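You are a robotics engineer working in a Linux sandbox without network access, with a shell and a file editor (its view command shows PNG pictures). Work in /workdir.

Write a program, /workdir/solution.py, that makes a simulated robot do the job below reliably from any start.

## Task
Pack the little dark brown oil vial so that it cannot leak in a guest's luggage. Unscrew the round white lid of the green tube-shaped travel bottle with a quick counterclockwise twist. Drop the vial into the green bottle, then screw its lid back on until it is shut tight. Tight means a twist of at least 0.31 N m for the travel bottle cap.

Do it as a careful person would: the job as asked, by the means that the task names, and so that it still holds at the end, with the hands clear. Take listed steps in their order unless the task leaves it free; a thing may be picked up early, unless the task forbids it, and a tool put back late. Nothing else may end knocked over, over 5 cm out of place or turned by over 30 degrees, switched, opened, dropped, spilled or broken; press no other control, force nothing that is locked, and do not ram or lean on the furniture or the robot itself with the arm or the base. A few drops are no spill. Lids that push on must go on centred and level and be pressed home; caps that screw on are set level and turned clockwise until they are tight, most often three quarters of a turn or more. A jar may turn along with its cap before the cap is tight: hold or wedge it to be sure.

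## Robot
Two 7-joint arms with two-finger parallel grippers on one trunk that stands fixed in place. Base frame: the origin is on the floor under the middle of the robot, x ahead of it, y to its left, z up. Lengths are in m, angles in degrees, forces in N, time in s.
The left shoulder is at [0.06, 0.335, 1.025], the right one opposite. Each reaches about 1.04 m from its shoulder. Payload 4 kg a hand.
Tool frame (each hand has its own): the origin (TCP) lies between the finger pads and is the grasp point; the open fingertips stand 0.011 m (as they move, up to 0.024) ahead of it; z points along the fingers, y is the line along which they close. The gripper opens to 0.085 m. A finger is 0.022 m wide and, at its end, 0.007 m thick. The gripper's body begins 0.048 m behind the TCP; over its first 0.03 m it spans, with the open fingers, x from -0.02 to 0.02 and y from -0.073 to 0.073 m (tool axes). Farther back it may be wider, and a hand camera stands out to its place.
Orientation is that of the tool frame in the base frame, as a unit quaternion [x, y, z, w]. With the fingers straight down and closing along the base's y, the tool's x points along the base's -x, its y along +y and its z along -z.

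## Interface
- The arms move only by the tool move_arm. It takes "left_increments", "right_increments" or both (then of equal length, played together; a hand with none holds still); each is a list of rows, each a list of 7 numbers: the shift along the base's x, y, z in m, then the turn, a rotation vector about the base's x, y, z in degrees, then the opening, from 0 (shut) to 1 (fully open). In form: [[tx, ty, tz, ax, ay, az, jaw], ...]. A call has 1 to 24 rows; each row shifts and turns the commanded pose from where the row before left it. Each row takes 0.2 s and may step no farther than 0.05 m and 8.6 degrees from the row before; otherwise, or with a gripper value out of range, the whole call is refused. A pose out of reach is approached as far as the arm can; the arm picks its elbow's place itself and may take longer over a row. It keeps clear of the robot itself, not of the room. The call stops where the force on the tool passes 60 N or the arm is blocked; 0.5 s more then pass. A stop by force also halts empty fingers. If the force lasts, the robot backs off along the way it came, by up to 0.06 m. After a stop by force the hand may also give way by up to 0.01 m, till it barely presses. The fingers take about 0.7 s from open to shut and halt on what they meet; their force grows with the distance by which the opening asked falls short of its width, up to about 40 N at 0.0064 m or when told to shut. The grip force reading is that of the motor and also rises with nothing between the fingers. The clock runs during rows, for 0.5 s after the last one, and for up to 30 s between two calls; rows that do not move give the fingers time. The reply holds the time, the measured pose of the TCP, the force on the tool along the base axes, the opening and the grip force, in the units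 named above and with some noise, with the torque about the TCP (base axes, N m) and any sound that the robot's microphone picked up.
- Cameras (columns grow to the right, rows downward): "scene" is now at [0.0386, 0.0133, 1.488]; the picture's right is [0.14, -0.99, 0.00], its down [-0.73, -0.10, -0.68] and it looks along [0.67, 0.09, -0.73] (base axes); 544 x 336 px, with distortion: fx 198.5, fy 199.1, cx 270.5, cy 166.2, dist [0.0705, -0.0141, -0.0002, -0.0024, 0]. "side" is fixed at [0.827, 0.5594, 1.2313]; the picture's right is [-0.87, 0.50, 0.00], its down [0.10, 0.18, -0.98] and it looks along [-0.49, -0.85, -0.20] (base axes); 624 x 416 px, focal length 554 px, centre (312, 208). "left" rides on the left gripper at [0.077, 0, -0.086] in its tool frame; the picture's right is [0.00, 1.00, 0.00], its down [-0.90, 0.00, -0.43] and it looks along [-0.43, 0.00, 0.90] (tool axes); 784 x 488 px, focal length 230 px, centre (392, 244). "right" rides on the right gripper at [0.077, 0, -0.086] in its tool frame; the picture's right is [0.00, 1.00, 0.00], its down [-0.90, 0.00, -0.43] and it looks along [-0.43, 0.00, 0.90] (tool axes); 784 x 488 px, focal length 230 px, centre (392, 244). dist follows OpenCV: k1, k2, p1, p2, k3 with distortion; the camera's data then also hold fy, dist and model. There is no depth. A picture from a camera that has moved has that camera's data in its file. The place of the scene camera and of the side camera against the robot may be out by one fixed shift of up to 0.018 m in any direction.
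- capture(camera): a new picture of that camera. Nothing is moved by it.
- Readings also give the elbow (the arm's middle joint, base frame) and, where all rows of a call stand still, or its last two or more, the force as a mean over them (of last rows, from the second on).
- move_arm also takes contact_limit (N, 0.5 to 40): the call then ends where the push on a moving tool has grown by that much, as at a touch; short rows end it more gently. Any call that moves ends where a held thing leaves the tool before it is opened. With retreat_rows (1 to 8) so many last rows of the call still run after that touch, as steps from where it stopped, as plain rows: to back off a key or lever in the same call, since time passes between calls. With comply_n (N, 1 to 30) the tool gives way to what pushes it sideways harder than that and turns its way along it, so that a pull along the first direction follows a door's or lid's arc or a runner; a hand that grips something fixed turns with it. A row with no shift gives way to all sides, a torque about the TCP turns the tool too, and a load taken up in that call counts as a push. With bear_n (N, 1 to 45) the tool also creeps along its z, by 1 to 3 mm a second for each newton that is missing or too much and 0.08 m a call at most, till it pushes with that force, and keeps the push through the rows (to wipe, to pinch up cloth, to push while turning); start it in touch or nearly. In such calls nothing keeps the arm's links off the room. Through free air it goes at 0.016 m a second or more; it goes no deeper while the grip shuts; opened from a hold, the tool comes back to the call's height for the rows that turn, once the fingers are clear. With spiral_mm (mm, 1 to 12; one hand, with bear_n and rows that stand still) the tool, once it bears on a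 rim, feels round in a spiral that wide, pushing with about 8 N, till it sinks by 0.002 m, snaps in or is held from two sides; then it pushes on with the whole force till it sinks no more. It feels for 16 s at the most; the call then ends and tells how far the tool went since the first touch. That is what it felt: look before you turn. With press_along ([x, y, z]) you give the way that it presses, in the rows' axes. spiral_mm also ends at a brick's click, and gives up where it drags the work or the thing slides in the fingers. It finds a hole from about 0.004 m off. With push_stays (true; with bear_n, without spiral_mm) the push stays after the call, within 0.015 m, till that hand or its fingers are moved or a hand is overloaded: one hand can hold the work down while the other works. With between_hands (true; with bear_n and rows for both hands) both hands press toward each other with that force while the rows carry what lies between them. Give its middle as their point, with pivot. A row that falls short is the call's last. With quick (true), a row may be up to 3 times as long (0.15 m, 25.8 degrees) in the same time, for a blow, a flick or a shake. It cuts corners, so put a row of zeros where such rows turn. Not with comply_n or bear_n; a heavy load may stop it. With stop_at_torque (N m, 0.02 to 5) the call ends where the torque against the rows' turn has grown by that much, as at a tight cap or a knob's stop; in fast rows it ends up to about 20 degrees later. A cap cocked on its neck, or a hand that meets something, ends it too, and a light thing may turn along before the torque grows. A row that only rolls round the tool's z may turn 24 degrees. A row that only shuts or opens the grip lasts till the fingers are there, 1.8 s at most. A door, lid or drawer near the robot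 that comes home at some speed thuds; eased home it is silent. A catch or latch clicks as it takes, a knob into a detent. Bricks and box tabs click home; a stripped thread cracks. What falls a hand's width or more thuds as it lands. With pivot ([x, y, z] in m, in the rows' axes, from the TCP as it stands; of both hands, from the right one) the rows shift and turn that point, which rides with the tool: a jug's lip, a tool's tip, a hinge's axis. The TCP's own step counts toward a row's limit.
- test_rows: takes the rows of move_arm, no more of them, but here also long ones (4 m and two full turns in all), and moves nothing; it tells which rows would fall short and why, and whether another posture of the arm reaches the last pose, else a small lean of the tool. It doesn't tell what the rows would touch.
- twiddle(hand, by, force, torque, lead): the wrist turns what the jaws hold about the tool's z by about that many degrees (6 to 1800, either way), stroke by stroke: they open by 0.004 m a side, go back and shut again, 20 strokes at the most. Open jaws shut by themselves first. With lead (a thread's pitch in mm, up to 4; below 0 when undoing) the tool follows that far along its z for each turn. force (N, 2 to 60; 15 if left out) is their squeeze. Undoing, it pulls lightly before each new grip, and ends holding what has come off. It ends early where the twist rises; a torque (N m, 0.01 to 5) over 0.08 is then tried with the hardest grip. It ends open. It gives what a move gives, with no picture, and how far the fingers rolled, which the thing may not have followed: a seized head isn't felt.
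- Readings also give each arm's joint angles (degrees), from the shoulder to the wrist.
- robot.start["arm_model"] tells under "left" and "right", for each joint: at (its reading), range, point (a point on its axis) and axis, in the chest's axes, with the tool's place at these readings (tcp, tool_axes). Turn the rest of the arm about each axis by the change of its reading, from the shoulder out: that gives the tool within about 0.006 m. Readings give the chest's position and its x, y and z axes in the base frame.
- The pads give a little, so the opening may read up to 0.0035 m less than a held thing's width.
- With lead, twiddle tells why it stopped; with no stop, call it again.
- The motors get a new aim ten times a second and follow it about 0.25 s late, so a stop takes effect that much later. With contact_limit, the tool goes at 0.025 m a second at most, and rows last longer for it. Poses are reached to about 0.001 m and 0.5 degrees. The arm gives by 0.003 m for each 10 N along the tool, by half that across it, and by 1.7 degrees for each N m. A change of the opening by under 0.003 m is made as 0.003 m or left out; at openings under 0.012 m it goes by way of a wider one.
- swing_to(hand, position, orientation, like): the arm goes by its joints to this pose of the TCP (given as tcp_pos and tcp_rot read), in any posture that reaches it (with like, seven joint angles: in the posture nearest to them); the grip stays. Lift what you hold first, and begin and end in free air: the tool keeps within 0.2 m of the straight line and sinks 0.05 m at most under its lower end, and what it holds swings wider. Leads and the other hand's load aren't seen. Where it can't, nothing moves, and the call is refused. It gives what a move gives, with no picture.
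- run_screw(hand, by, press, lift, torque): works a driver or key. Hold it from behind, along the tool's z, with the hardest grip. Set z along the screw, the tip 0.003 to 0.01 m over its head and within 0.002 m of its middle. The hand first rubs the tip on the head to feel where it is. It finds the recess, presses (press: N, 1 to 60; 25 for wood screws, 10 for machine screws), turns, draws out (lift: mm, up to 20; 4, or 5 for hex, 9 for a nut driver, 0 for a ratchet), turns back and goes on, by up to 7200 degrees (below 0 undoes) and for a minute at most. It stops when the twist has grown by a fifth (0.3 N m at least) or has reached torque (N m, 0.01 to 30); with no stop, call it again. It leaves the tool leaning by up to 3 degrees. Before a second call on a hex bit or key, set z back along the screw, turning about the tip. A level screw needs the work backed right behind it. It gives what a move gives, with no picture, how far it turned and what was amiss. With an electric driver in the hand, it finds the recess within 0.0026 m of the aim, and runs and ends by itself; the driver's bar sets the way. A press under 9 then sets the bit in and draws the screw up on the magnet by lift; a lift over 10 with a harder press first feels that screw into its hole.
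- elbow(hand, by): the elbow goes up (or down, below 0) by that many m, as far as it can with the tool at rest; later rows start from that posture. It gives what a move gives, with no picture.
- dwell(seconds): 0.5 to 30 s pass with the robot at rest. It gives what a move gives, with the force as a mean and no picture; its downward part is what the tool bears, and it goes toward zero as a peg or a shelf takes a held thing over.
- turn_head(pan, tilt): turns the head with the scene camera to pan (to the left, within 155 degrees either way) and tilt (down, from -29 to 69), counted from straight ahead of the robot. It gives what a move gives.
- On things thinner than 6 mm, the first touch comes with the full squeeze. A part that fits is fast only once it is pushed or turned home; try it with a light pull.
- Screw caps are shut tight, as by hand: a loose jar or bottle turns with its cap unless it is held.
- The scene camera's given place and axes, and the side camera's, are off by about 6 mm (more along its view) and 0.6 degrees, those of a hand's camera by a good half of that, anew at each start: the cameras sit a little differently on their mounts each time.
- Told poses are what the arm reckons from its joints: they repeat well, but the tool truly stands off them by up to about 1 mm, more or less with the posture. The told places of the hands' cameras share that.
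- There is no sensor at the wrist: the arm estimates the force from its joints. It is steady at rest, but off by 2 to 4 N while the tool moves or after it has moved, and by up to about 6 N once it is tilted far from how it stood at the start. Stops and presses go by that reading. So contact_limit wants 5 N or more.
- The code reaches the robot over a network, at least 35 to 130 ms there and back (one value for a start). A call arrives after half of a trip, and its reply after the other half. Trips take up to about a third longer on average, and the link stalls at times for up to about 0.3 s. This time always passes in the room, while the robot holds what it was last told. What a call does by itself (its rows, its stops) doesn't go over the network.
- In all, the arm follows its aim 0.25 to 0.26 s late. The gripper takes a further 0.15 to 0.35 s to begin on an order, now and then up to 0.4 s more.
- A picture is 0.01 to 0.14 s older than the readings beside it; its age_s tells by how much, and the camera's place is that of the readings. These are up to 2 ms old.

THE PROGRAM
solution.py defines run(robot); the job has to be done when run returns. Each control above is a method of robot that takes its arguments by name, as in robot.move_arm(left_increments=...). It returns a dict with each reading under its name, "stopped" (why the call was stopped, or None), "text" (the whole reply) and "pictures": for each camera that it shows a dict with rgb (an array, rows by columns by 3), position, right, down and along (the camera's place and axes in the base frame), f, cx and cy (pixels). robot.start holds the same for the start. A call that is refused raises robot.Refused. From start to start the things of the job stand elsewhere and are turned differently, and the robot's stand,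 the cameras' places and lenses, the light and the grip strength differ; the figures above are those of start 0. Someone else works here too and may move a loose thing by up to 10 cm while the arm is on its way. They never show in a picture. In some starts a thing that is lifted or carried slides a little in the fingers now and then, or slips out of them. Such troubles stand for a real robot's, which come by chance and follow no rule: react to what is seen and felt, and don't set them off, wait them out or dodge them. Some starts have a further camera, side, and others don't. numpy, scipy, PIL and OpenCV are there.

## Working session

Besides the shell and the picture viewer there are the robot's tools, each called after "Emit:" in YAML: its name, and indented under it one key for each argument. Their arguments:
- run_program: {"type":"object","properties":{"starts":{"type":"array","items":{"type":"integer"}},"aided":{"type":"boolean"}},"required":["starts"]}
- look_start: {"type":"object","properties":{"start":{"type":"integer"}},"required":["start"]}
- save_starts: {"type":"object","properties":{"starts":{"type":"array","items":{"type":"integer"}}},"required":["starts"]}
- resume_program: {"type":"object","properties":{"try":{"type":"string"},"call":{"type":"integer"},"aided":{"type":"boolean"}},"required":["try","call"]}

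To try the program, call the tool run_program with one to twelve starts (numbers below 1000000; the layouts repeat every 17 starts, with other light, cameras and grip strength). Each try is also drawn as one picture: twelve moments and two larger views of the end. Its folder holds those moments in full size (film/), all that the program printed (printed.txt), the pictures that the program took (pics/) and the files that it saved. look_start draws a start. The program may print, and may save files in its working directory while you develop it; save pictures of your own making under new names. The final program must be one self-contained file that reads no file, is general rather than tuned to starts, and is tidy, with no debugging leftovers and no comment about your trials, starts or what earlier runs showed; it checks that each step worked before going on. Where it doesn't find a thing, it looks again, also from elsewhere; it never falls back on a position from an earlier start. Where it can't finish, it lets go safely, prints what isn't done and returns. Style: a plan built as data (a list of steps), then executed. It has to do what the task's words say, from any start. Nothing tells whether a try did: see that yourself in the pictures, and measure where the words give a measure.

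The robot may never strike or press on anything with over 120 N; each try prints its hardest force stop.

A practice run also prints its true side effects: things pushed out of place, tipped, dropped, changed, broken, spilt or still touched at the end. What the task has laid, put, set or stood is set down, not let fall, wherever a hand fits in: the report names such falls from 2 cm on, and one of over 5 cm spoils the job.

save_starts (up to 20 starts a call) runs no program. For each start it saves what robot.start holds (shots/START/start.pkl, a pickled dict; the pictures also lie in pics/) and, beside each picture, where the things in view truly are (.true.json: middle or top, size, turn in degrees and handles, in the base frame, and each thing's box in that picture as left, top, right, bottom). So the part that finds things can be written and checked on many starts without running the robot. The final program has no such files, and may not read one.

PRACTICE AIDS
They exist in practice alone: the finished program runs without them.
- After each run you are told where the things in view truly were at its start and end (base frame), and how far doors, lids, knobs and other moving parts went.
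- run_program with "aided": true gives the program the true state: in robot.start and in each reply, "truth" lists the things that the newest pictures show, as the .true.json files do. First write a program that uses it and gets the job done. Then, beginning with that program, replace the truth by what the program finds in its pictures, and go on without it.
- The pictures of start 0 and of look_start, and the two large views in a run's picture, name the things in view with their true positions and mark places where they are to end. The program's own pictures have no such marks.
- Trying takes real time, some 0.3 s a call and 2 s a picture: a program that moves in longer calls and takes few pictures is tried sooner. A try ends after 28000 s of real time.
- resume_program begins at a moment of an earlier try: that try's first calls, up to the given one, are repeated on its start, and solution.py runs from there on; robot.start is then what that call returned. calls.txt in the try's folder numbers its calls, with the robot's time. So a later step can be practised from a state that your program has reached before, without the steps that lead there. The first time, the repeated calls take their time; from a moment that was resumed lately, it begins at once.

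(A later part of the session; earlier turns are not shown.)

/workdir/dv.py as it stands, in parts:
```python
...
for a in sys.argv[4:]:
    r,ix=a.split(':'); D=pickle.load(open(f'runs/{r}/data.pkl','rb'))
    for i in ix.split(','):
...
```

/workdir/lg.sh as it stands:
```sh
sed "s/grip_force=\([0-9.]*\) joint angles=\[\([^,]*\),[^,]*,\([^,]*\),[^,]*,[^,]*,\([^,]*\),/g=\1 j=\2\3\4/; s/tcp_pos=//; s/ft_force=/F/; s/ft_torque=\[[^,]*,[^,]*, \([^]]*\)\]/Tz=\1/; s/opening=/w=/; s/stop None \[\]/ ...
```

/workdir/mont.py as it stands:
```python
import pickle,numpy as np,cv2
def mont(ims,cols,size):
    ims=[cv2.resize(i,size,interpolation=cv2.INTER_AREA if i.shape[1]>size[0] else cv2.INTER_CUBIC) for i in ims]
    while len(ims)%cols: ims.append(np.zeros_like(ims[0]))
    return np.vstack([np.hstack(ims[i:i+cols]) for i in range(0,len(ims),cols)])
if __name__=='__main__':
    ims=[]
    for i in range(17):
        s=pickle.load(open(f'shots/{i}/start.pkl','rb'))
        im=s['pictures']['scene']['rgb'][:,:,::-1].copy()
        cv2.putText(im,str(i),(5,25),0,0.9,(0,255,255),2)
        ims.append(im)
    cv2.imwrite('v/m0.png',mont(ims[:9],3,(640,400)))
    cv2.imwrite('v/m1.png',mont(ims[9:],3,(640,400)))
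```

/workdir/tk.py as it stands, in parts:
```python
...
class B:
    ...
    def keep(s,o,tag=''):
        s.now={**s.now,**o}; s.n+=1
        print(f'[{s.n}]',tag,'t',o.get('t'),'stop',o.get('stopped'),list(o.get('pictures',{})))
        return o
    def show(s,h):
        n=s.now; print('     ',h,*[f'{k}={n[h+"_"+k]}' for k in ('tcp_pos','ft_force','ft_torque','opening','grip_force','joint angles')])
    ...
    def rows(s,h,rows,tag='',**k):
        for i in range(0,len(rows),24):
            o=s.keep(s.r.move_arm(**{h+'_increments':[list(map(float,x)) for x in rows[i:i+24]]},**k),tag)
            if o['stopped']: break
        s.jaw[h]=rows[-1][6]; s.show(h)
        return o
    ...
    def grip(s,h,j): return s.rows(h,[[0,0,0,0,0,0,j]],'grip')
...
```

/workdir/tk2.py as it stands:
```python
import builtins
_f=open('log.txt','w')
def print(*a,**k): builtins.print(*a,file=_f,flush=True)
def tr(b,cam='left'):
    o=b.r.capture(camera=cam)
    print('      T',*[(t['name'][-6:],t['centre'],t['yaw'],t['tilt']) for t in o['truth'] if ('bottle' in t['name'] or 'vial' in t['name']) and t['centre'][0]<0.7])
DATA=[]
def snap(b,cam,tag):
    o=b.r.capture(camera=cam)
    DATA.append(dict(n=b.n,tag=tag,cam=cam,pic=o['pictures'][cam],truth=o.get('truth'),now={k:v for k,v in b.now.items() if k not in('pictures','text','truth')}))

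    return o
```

```bash
cd /workdir; sed -i 's/s\/, \/,\/g;/s\/; the commanded pose[^[]*\\[\\]\/\/; s\/^ *| .*stopped in row.*\/\/; s\/, \/,\/g;/' lg.sh
echo 25; bash lg.sh runs/011_start25/log.txt | tail -12 | cut -c1-250; echo; bash lg.sh runs/011_start25/log.txt | grep "^   T" | grep -E "held|lift|carry|over" | cut -c1-170; echo 28; bash lg.sh runs/011_start28/log.txt | tail -14 | cut -c1-250;  echo; echo 31; bash lg.sh runs/011_start31/log.txt | grep "^   T" | grep -E "vial |held|lift|carry|over|left" | cut -c1-170 | tail -14; grep -h "|" runs/01[01]*/log.txt | grep -v -E "force on the tool changed|torque grew|first touch" | sort | uniq -c | cut -c1-250
```

```text
25
45 t 105.2  right [0.6204,-0.3596,0.91] F[0.8,0.5,0.0] Tz=0.11 w=0.0592 g=0.1 j=-27.9 -53.3 75.8 123.7]
   T nearlid (bottle,[0.622,-0.081,0.909],-33.0,0) (vial,[0.622,-0.08,0.895],-22.0,0) (cap,[0.62,-0.36,0.867],-121.0,0)
46 t 106.9  right [0.6204,-0.36,0.8844] F[-0.7,0.6,0.4] Tz=0.24 w=0.0592 g=0.1 j=-27.8 -52.1 72.1 122.2]
47 grip t 108.8  right [0.6204,-0.3598,0.8844] F[-0.8,0.7,0.4] Tz=0.22 w=0.0409 g=46.4 j=-27.8 -52.1 72.1 122.2]
   T lidheld (bottle,[0.622,-0.081,0.909],-33.0,0) (vial,[0.622,-0.08,0.895],-22.0,0) (cap,[0.62,-0.36,0.867],-121.0,0)
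48 t 111.2  right [0.6203,-0.36,1.0013] F[1.3,1.6,0.0] Tz=0.07 w=0.0409 g=45.8 j=-26.0 -54.2 87.7 128.0]
49 t 114.4 stop stopped in row 14 (right hand): the held thing left the tool right [0.6218,-0.1643,0.9934] F[0.9,-0.7,-0.3] Tz=-0.01 w=0.0101 g=1.4 j=-4.3 -55.4 90.8 128.2]
   T lidover (bottle,[0.622,-0.081,0.909],-33.0,0) (vial,[0.622,-0.08,0.895],-22.0,0) (cap,[0.625,-0.182,0.871],18.0,169)
   T lidover (bottle,[0.622,-0.081,0.909],-33.0,0) (vial,[0.622,-0.08,0.895],-22.0,0) (cap,[0.625,-0.182,0.868],19.0,177)LOST
50 t 117.1 
   T lost (bottle,[0.622,-0.081,0.909],-33.0,0) (vial,[0.622,-0.08,0.895],-22.0,0) (cap,[0.625,-0.183,0.867],19.0,180)
   T lost (bottle,[0.622,-0.081,0.909],-33.0,0) (vial,[0.622,-0.08,0.895],-22.0,0) (cap,[0.625,-0.183,0.867],19.0,180)

   T held (bottle,[0.677,-0.063,0.909],-34.0,0) (vial,[0.608,-0.249,0.891],-23.0,0) (cap,[0.677,-0.063,0.953],-34.0,0)
   T held (bottle,[0.622,-0.081,0.909],-34.0,0) (vial,[0.608,-0.249,0.891],-23.0,0) (cap,[0.622,-0.081,0.953],-34.0,0)
   T overcap (bottle,[0.622,-0.081,0.909],-34.0,0) (vial,[0.608,-0.249,0.891],-23.0,0) (cap,[0.622,-0.081,0.953],-34.0,0)
   T overcap (bottle,[0.622,-0.081,0.909],-34.0,0) (vial,[0.608,-0.249,0.891],-23.0,0) (cap,[0.622,-0.081,0.953],-34.0,0)
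   T capheld (bottle,[0.622,-0.081,0.909],-34.0,0) (vial,[0.608,-0.249,0.891],-23.0,0) (cap,[0.622,-0.081,0.953],-34.0,0)
   T caplift (bottle,[0.622,-0.081,0.909],-33.0,0) (vial,[0.608,-0.249,0.891],-23.0,0) (cap,[0.622,-0.082,0.976],-94.0,0)
   T caplift (bottle,[0.622,-0.081,0.909],-33.0,0) (vial,[0.608,-0.249,0.891],-23.0,0) (cap,[0.622,-0.082,0.976],-94.0,0)
   T capcarry (bottle,[0.622,-0.081,0.909],-33.0,0) (vial,[0.608,-0.249,0.891],-23.0,0) (cap,[0.621,-0.36,0.983],-121.0,1)
   T overvial (bottle,[0.622,-0.081,0.909],-33.0,0) (vial,[0.608,-0.249,0.891],-23.0,0) (cap,[0.62,-0.36,0.867],-121.0,0)
   T vialheld (bottle,[0.622,-0.081,0.909],-33.0,0) (vial,[0.608,-0.249,0.891],-23.0,1) (cap,[0.62,-0.36,0.867],-121.0,0)
   T viallift (bottle,[0.622,-0.081,0.909],-33.0,0) (vial,[0.608,-0.249,0.911],-23.0,1) (cap,[0.62,-0.36,0.867],-121.0,0)
   T vialover (bottle,[0.622,-0.081,0.909],-33.0,0) (vial,[0.622,-0.082,1.0],-23.0,1) (cap,[0.62,-0.36,0.867],-121.0,0)
   T vialover (bottle,[0.622,-0.081,0.909],-33.0,0) (vial,[0.622,-0.082,0.999],-23.0,1) (cap,[0.62,-0.36,0.867],-121.0,0)
   T overlid (bottle,[0.622,-0.081,0.909],-33.0,0) (vial,[0.622,-0.08,0.895],-22.0,0) (cap,[0.62,-0.36,0.867],-121.0,0)
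   T lidheld (bottle,[0.622,-0.081,0.909],-33.0,0) (vial,[0.622,-0.08,0.895],-22.0,0) (cap,[0.62,-0.36,0.867],-121.0,0)
   T lidover (bottle,[0.622,-0.081,0.909],-33.0,0) (vial,[0.622,-0.08,0.895],-22.0,0) (cap,[0.625,-0.182,0.871],18.0,169)
   T lidover (bottle,[0.622,-0.081,0.909],-33.0,0) (vial,[0.622,-0.08,0.895],-22.0,0) (cap,[0.625,-0.182,0.868],19.0,177)LOST
28
33 t 82.5  right [0.5903,-0.118,0.9594] F[0.0,-0.9,0.5] Tz=0.21 w=0.042 g=0.0 j=9.8 -24.8 76.9 -10.5]
   T nearvial (bottle,[0.62,-0.099,0.909],-152.0,0) (vial,[0.59,-0.118,0.872],-158.0,90) (cap,[0.62,-0.24,0.867],134.0,0)
34 t 84.0  right [0.591,-0.1176,0.9392] F[-0.5,-1.2,9.5] Tz=0.24 w=0.0424 g=0.9 j=9.2 -24.8 72.8 -10.6]
35 grip t 86.0  right [0.5893,-0.1181,0.9357] F[-0.3,-0.5,3.4] Tz=0.19 w=0.0 g=29.6 j=9.4 -24.5 72.6 -10.9]
   T vialheld (bottle,[0.62,-0.099,0.909],-152.0,0) (vial,[0.59,-0.118,0.872],-158.0,90) (cap,[0.62,-0.24,0.867],134.0,0)
36 t 87.3  right [0.5902,-0.1179,0.9523] F[0.7,-0.2,-0.8] Tz=-0.15 w=0.0 g=29.5 j=9.7 -24.6 75.2 -10.4]
   T viallift (bottle,[0.62,-0.099,0.909],-152.0,0) (vial,[0.59,-0.118,0.872],-158.0,90) (cap,[0.62,-0.24,0.867],134.0,0)
37 t 89.5  right [0.5904,-0.1176,1.0469] F[2.0,-1.5,1.2] Tz=0.08 w=0.0 g=29.8 j=11.3 -24.4 90.5 -8.1]
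38 t 90.7  right [0.6191,-0.0994,1.0624] F[-1.1,-2.3,1.5] Tz=0.23 w=0.0 g=30.0 j=15.3 -23.0 99.2 -6.8]
   T vialover (bottle,[0.62,-0.099,0.909],-152.0,0) (vial,[0.59,-0.118,0.872],-158.0,90) (cap,[0.62,-0.24,0.867],134.0,0)
   T vialover (bottle,[0.62,-0.099,0.909],-152.0,0) (vial,[0.59,-0.118,0.872],-158.0,90) (cap,[0.62,-0.24,0.867],134.0,0)LOST
39 t 93.5 
   T lost (bottle,[0.62,-0.099,0.909],-152.0,0) (vial,[0.59,-0.118,0.872],-158.0,90) (cap,[0.62,-0.24,0.867],134.0,0)
   T lost (bottle,[0.62,-0.099,0.909],-152.0,0) (vial,[0.59,-0.118,0.872],-158.0,90) (cap,[0.62,-0.24,0.867],134.0,0)

31
   T caplift (bottle,[0.6,-0.041,0.909],-100.0,0) (vial,[0.71,-0.245,0.891],-77.0,0) (cap,[0.601,-0.041,0.976],-160.0,0)
   T capcarry (bottle,[0.6,-0.041,0.909],-100.0,0) (vial,[0.71,-0.245,0.891],-77.0,0) (cap,[0.583,-0.15,0.867],-69.0,0)
   T capleft (bottle,[0.6,-0.041,0.909],-100.0,0) (vial,[0.71,-0.245,0.891],-77.0,0) (cap,[0.584,-0.148,0.867],-69.0,0)
   T overvial (bottle,[0.6,-0.041,0.909],-100.0,0) (vial,[0.71,-0.245,0.891],-77.0,0) (cap,[0.584,-0.148,0.867],-69.0,0)
   T nearvial (bottle,[0.6,-0.041,0.909],-100.0,0) (vial,[0.71,-0.245,0.891],-77.0,0) (cap,[0.584,-0.148,0.867],-69.0,0)
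   T vialheld (bottle,[0.6,-0.041,0.909],-100.0,0) (vial,[0.71,-0.244,0.891],-76.0,0) (cap,[0.584,-0.148,0.867],-69.0,0)
   T viallift (bottle,[0.6,-0.041,0.909],-100.0,0) (vial,[0.709,-0.245,0.91],-76.0,1) (cap,[0.584,-0.148,0.867],-69.0,0)
   T vialover (bottle,[0.6,-0.041,0.909],-100.0,0) (vial,[0.601,-0.041,1.001],-75.0,1) (cap,[0.584,-0.148,0.867],-69.0,0)
   T vialover (bottle,[0.6,-0.041,0.909],-100.0,0) (vial,[0.601,-0.04,1.0],-73.0,1) (cap,[0.584,-0.148,0.867],-69.0,0)
   T overlid (bottle,[0.6,-0.04,0.909],-100.0,0) (vial,[0.6,-0.041,0.895],-61.0,0) (cap,[0.584,-0.148,0.867],-69.0,0)
   T overlid (bottle,[0.6,-0.04,0.909],-100.0,0) (vial,[0.6,-0.041,0.895],-61.0,0) (cap,[0.584,-0.148,0.867],-69.0,0)
   T lidheld (bottle,[0.6,-0.04,0.909],-100.0,0) (vial,[0.6,-0.041,0.895],-61.0,0) (cap,[0.584,-0.148,0.867],-69.0,0)
   T lidover (bottle,[0.6,-0.04,0.909],-100.0,0) (vial,[0.6,-0.041,0.895],-61.0,0) (cap,[0.6,-0.04,0.972],-56.0,0)
   T lidover (bottle,[0.6,-0.04,0.909],-100.0,0) (vial,[0.6,-0.041,0.895],-61.0,0) (cap,[0.6,-0.04,0.972],-56.0,0)
      1    | ['stopped in row 14 (right hand): the held thing left the tool; the commanded pose is now the measured one'] []
      1    | ['stopped in row 8 (right hand): the held thing left the tool; the commanded pose is now the measured one'] []
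```

```bash
cd /workdir; bash lg.sh runs/011_start28/log.txt | head -24 | tail -17| cut -c1-170; grep plan runs/011_start28/log.txt; grep -B3 -A8 "left the tool" runs/011_start31/log.txt | cut -c1-190 | head -9;  grep -c "^" runs/011_start31/log.txt
```

```text
4 t 18.2  right [0.5001,-0.0788,1.1293] F[0.9,-1.8,2.0] Tz=0.1 w=0.0852 g=0.1 j=25.6 -13.9 78.7 140.2]
   T B (bottle,[0.56,0.052,0.908],-157.0,0) (vial,[0.585,-0.065,0.891],-124.0,0) (cap,[0.56,0.052,0.953],-157.0,0)
5 t 20.4  right [0.4793,-0.2511,1.1302] F[0.5,0.0,0.3] Tz=0.04 w=0.0852 g=0.1 j=4.7 -8.1 91.5 152.4]plan (np.float64(0.04227203361701058),-70,array([ 0.62,-0.1 ]),np.floa
6 t 23.9  left [0.5208,0.1585,1.025] F[1.5,-2.5,-0.5] Tz=-0.18 w=0.0852 g=0.0 j=-23.8 -8.4 -73.5 -26.4]
7 t 26.2  left [0.522,0.1573,0.9251] F[0.4,-2.9,0.7] Tz=0.06 w=0.0852 g=0.0 j=-22.5 -7.0 -72.6 -10.8]
   T stand (bottle,[0.56,0.052,0.908],-157.0,0) (vial,[0.585,-0.065,0.891],-124.0,0) (cap,[0.56,0.052,0.953],-157.0,0)
   T stand (bottle,[0.56,0.052,0.908],-157.0,0) (vial,[0.585,-0.065,0.891],-124.0,0) (cap,[0.56,0.052,0.953],-157.0,0)
8 t 27.7  left [0.5412,0.1023,0.9119] F[0.5,-3.1,1.3] Tz=0.0 w=0.0684 g=0.0 j=-16.2 -10.4 -68.2 -8.6]
   T near (bottle,[0.56,0.052,0.908],-157.0,0) (vial,[0.585,-0.065,0.891],-124.0,0) (cap,[0.56,0.052,0.953],-157.0,0)
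9 t 29.3  left [0.5582,0.0567,0.9023] F[1.5,-3.7,-0.5] Tz=-0.11 w=0.0684 g=0.0 j=-10.5 -12.1 -66.0 -7.8]
   T at (bottle,[0.56,0.052,0.908],-157.0,0) (vial,[0.585,-0.065,0.891],-124.0,0) (cap,[0.56,0.052,0.953],-157.0,0)
10 grip t 31.3  left [0.5582,0.0572,0.9026] F[1.3,-3.8,-0.4] Tz=-0.04 w=0.0416 g=38.6 j=-10.5 -12.1 -66.0 -7.8]
   T held (bottle,[0.56,0.052,0.909],-157.0,0) (vial,[0.585,-0.065,0.891],-124.0,0) (cap,[0.56,0.052,0.953],-157.0,0)
11 t 32.9  left [0.5585,0.0574,0.9146] F[1.0,-4.0,-0.3] Tz=-0.05 w=0.0412 g=37.9 j=-10.7 -12.4 -65.5 -10.0]
12 t 36.4  left [0.6182,-0.0956,0.9145] F[1.2,-2.8,-0.3] Tz=-0.11 w=0.0412 g=37.5 j=5.9 -17.4 -52.8 -15.0]
   T carried (bottle,[0.62,-0.1,0.92],-153.0,1) (vial,[0.59,-0.118,0.872],-158.0,90) (cap,[0.62,-0.1,0.965],-153.0,1)
13 t 38.8 stop stopped in row 6 (left hand): the force on the tool changed by as much as was asked left [0.619,-0.096,0.9027] F[1.5,-3.1,2.6] Tz=-0.06 w=0.0412 g=37.3 j=5
plan (np.float64(0.04227203361701058), -70, array([ 0.62, -0.1 ]), np.float64(0.007719319529435942))
   T caplift ('bottle', [0.6, -0.041, 0.909], -100.0, 0) ('vial', [0.71, -0.245, 0.891], -77.0, 0) ('cap', [0.601, -0.041, 0.976], -160.0, 0)
[25]  t 61.4 stop None []
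      right tcp_pos=[0.6001, -0.041, 0.9999] ft_force=[-0.7, 1.0, 0.8] ft_torque=[-0.27, -0.23, -0.34] opening=0.0403 grip_force=40.6 joint angles=[10.3, 55.1, -60.0, 45.4, 45.7, 96.5, 130.0
[26]  t 63.4 stop stopped in row 8 (right hand): the held thing left the tool; the commanded pose is now the measured one []
   | ['stopped in row 8 (right hand): the held thing left the tool; the commanded pose is now the measured one'] []
      right tcp_pos=[0.5991, -0.1571, 0.9997] ft_force=[0.9, 0.3, 1.2] ft_torque=[-0.01, 0.18, -0.19] opening=0.0291 grip_force=0.6 joint angles=[-7.0, 49.6, -62.0, 60.4, 42.0, 90.3, 124.8]
   T capcarry ('bottle', [0.6, -0.041, 0.909], -100.0, 0) ('vial', [0.71, -0.245, 0.891], -77.0, 0) ('cap', [0.583, -0.15, 0.867], -69.0, 0)
[27]  t 65.4 stop None []
      right tcp_pos=[0.6002, -0.1598, 0.898] ft_force=[0.3, 1.6, 3.7] ft_torque=[-0.23, -0.08, -0.14] opening=0.0 grip_force=31.4 joint angles=[-8.8, 54.6, -58.5, 71.7, 45.4, 76.9, 120.7]
186
```

```bash
cd /workdir; cat > dc.py <<'E'
import sys,pickle,cv2,numpy as np
from mont import mont
# dc.py cols scale x0 y0 w h runs(,) tags(tag/cam,)
c=int(sys.argv[1]); sc=float(sys.argv[2]); x0,y0,w,h=map(int,sys.argv[3:7]); ims=[]
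for r in sys.argv[7].split(','):
    D=pickle.load(open(f'runs/{r}/data.pkl','rb'))
    for t in sys.argv[8].split(','):
        tag,cam=t.split('/'); L=[d for d in D if d['tag']==tag and d['cam'][0]==cam[0]]
        if not L: ims.append(np.zeros((h,w,3),np.uint8)); continue
        im=L[0 if len(cam)==1 else int(cam[1:])]['pic']['rgb'][y0:y0+h,x0:x0+w,::-1].copy(); cv2.putText(im,f"{r[9:]} {t}",(3,14),0,0.5,(255,0,0),1); ims.append(im)
cv2.imwrite('v/m.png',mont(ims,c,(int(w*sc),int(h*sc))))
E
python3 dc.py 8 0.9 262 100 260 320 010_start24,011_start25,011_start30 stand/l,held/l,overcap/r,capheld/r,open/l,overvial/r,vialheld/r,vialover/l,vialover/r,dropped/l,dropped/r,overlid/r,nearlid/r,lidheld/r,lidover/l,lost/r
```

```text
(no output)
```

View /workdir/v/m.png

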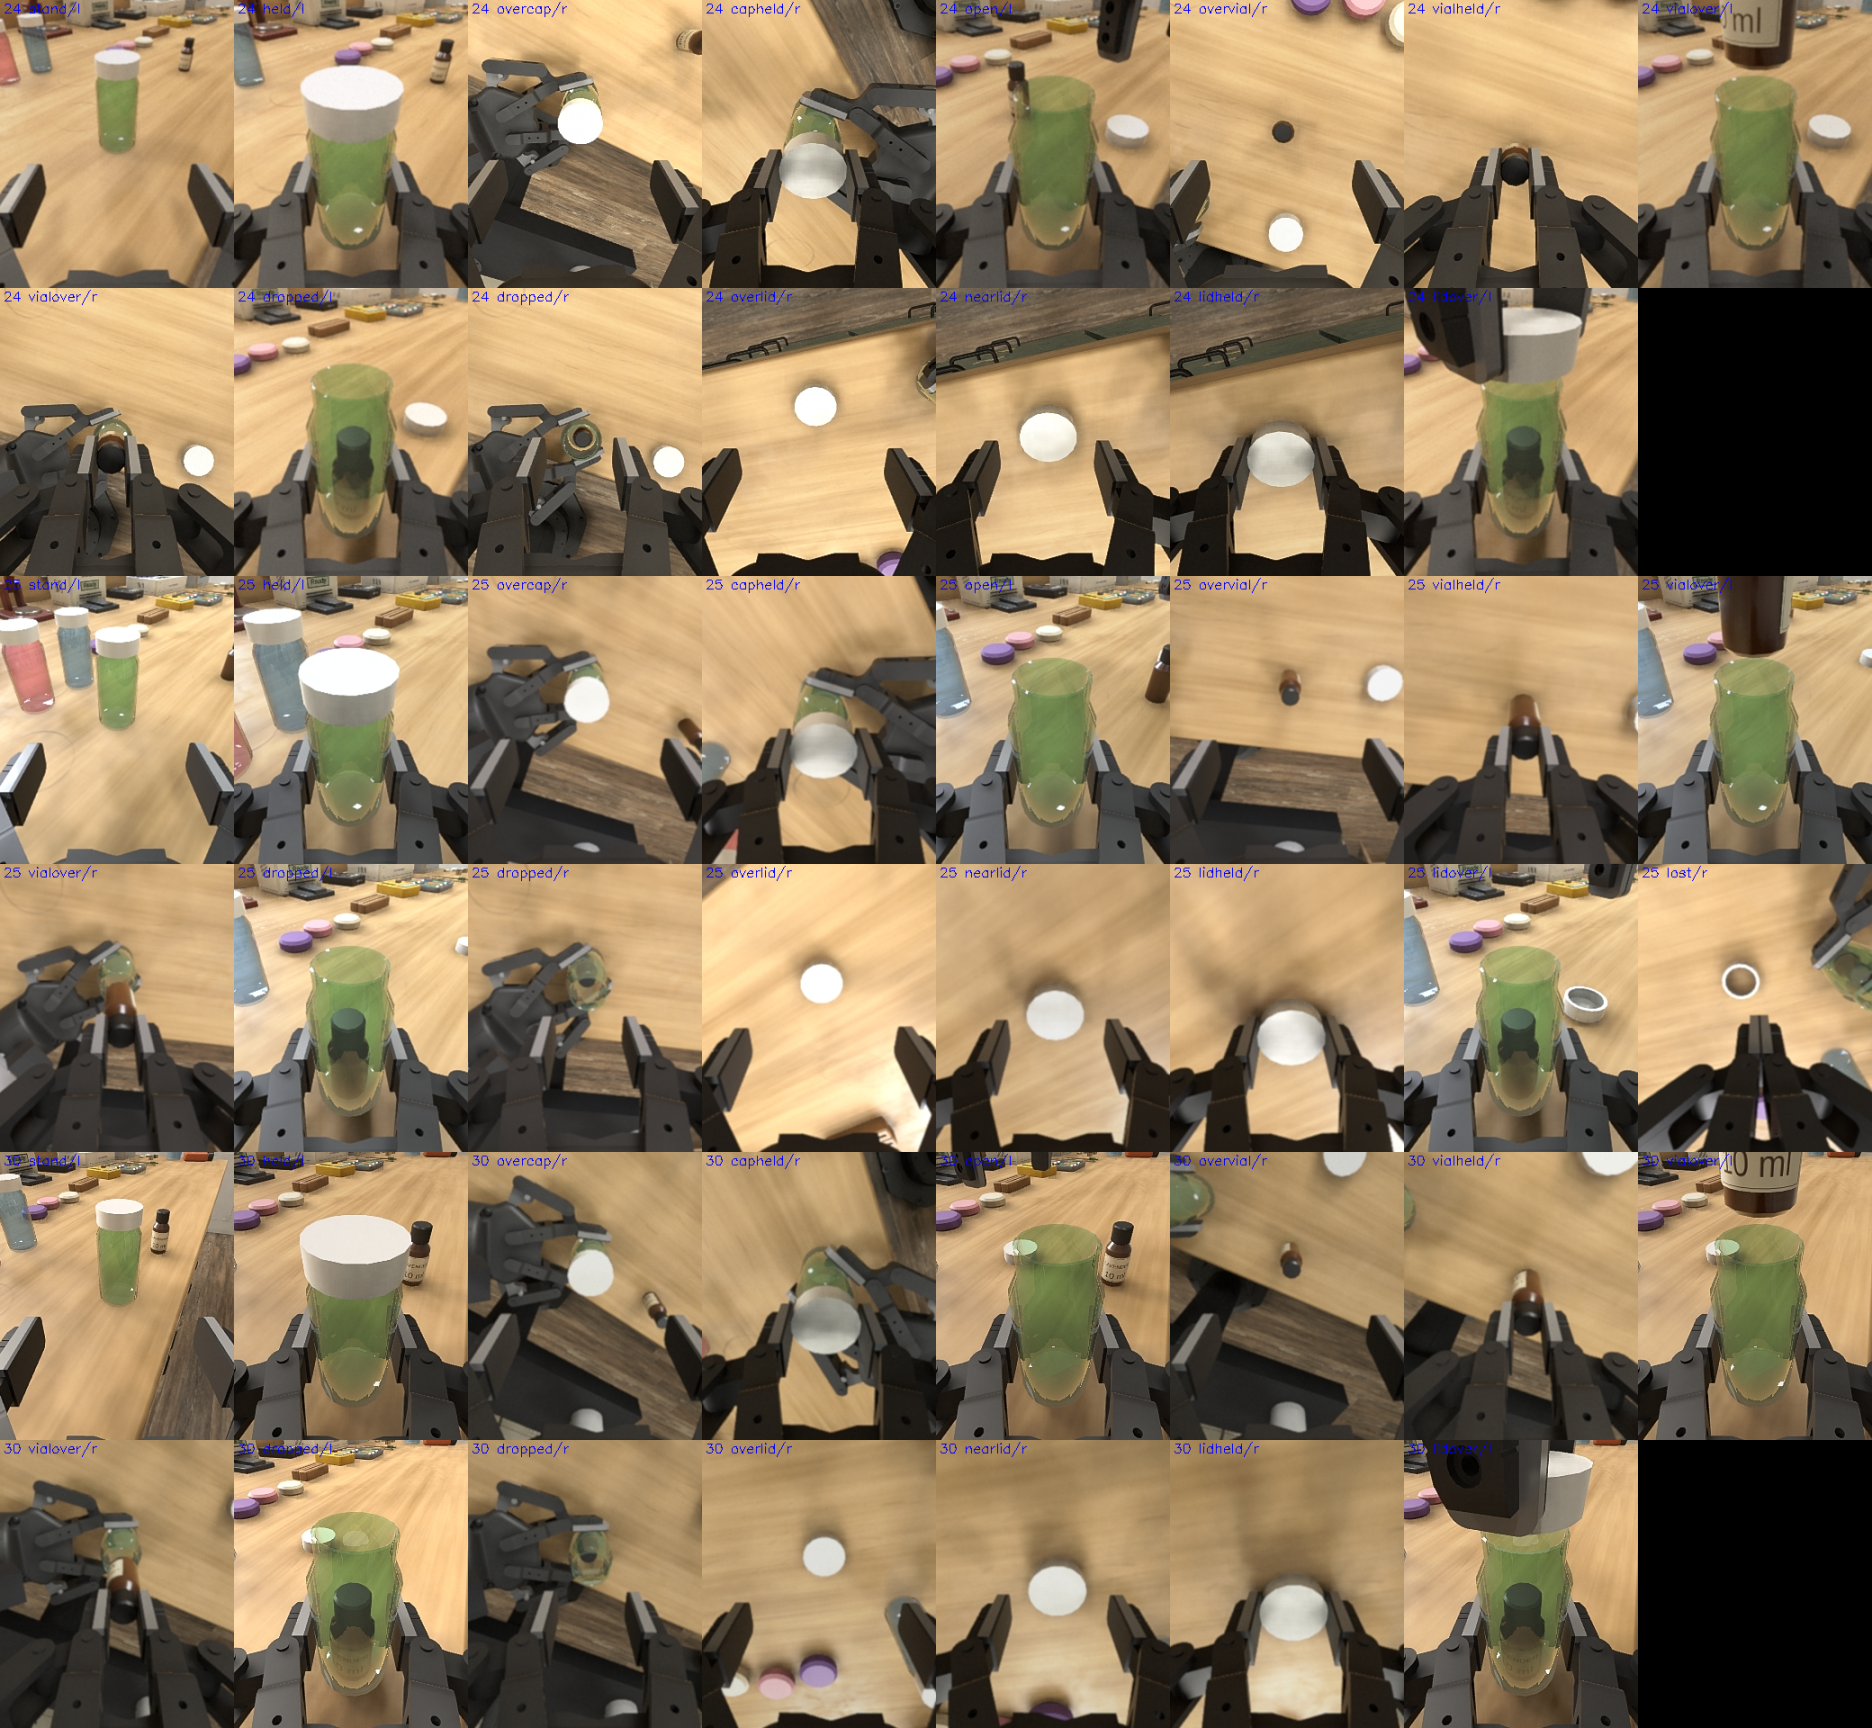

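```bash
cd /workdir; grep -n "dwell" runs/011_start27/calls.txt runs/010_start24/calls.txt; grep -h "screw t" -A1 runs/01[01]*/log.txt | grep right.tcp | sed 's/.*ft_torque=\[[^,]*,[^,]*, \([^]]*\)\].*grip_force=\([0-9.]*\).*/\1 g\2/' | tr '\n' ' '
cat > e1.py <<'E'
def run(robot):
    b=B(robot); b.jaw['left']=0; b.jaw['right']=0
    b.keep(robot.dwell(seconds=0.5)); b.show('right'); tr(b)
    for i in range(10):
        o=b.rows('right',[[0,0,0,0,0,-2.5,0]]*2+[[0]*7]*3); tr(b)
        print([l for l in o['text'].split('\n') if (':' not in l[:24] and 'allow' not in l) or 'sound' in l or 'heard' in l])
    b.grip('right',0.62); tr(b)
E
cat tk.py tk2.py e1.py > solution.py
```

```text
runs/011_start27/calls.txt:96:96 131.3 s dwell
runs/010_start24/calls.txt:96:96 128.0 s dwell
0.13 g47.7 -0.1 g48.0 0.16 g47.6 0.03 g48.4 0.23 g43.5 -0.11 g37.5 -0.07 g39.8 0.04 g42.8 0.03 g40.5 
```

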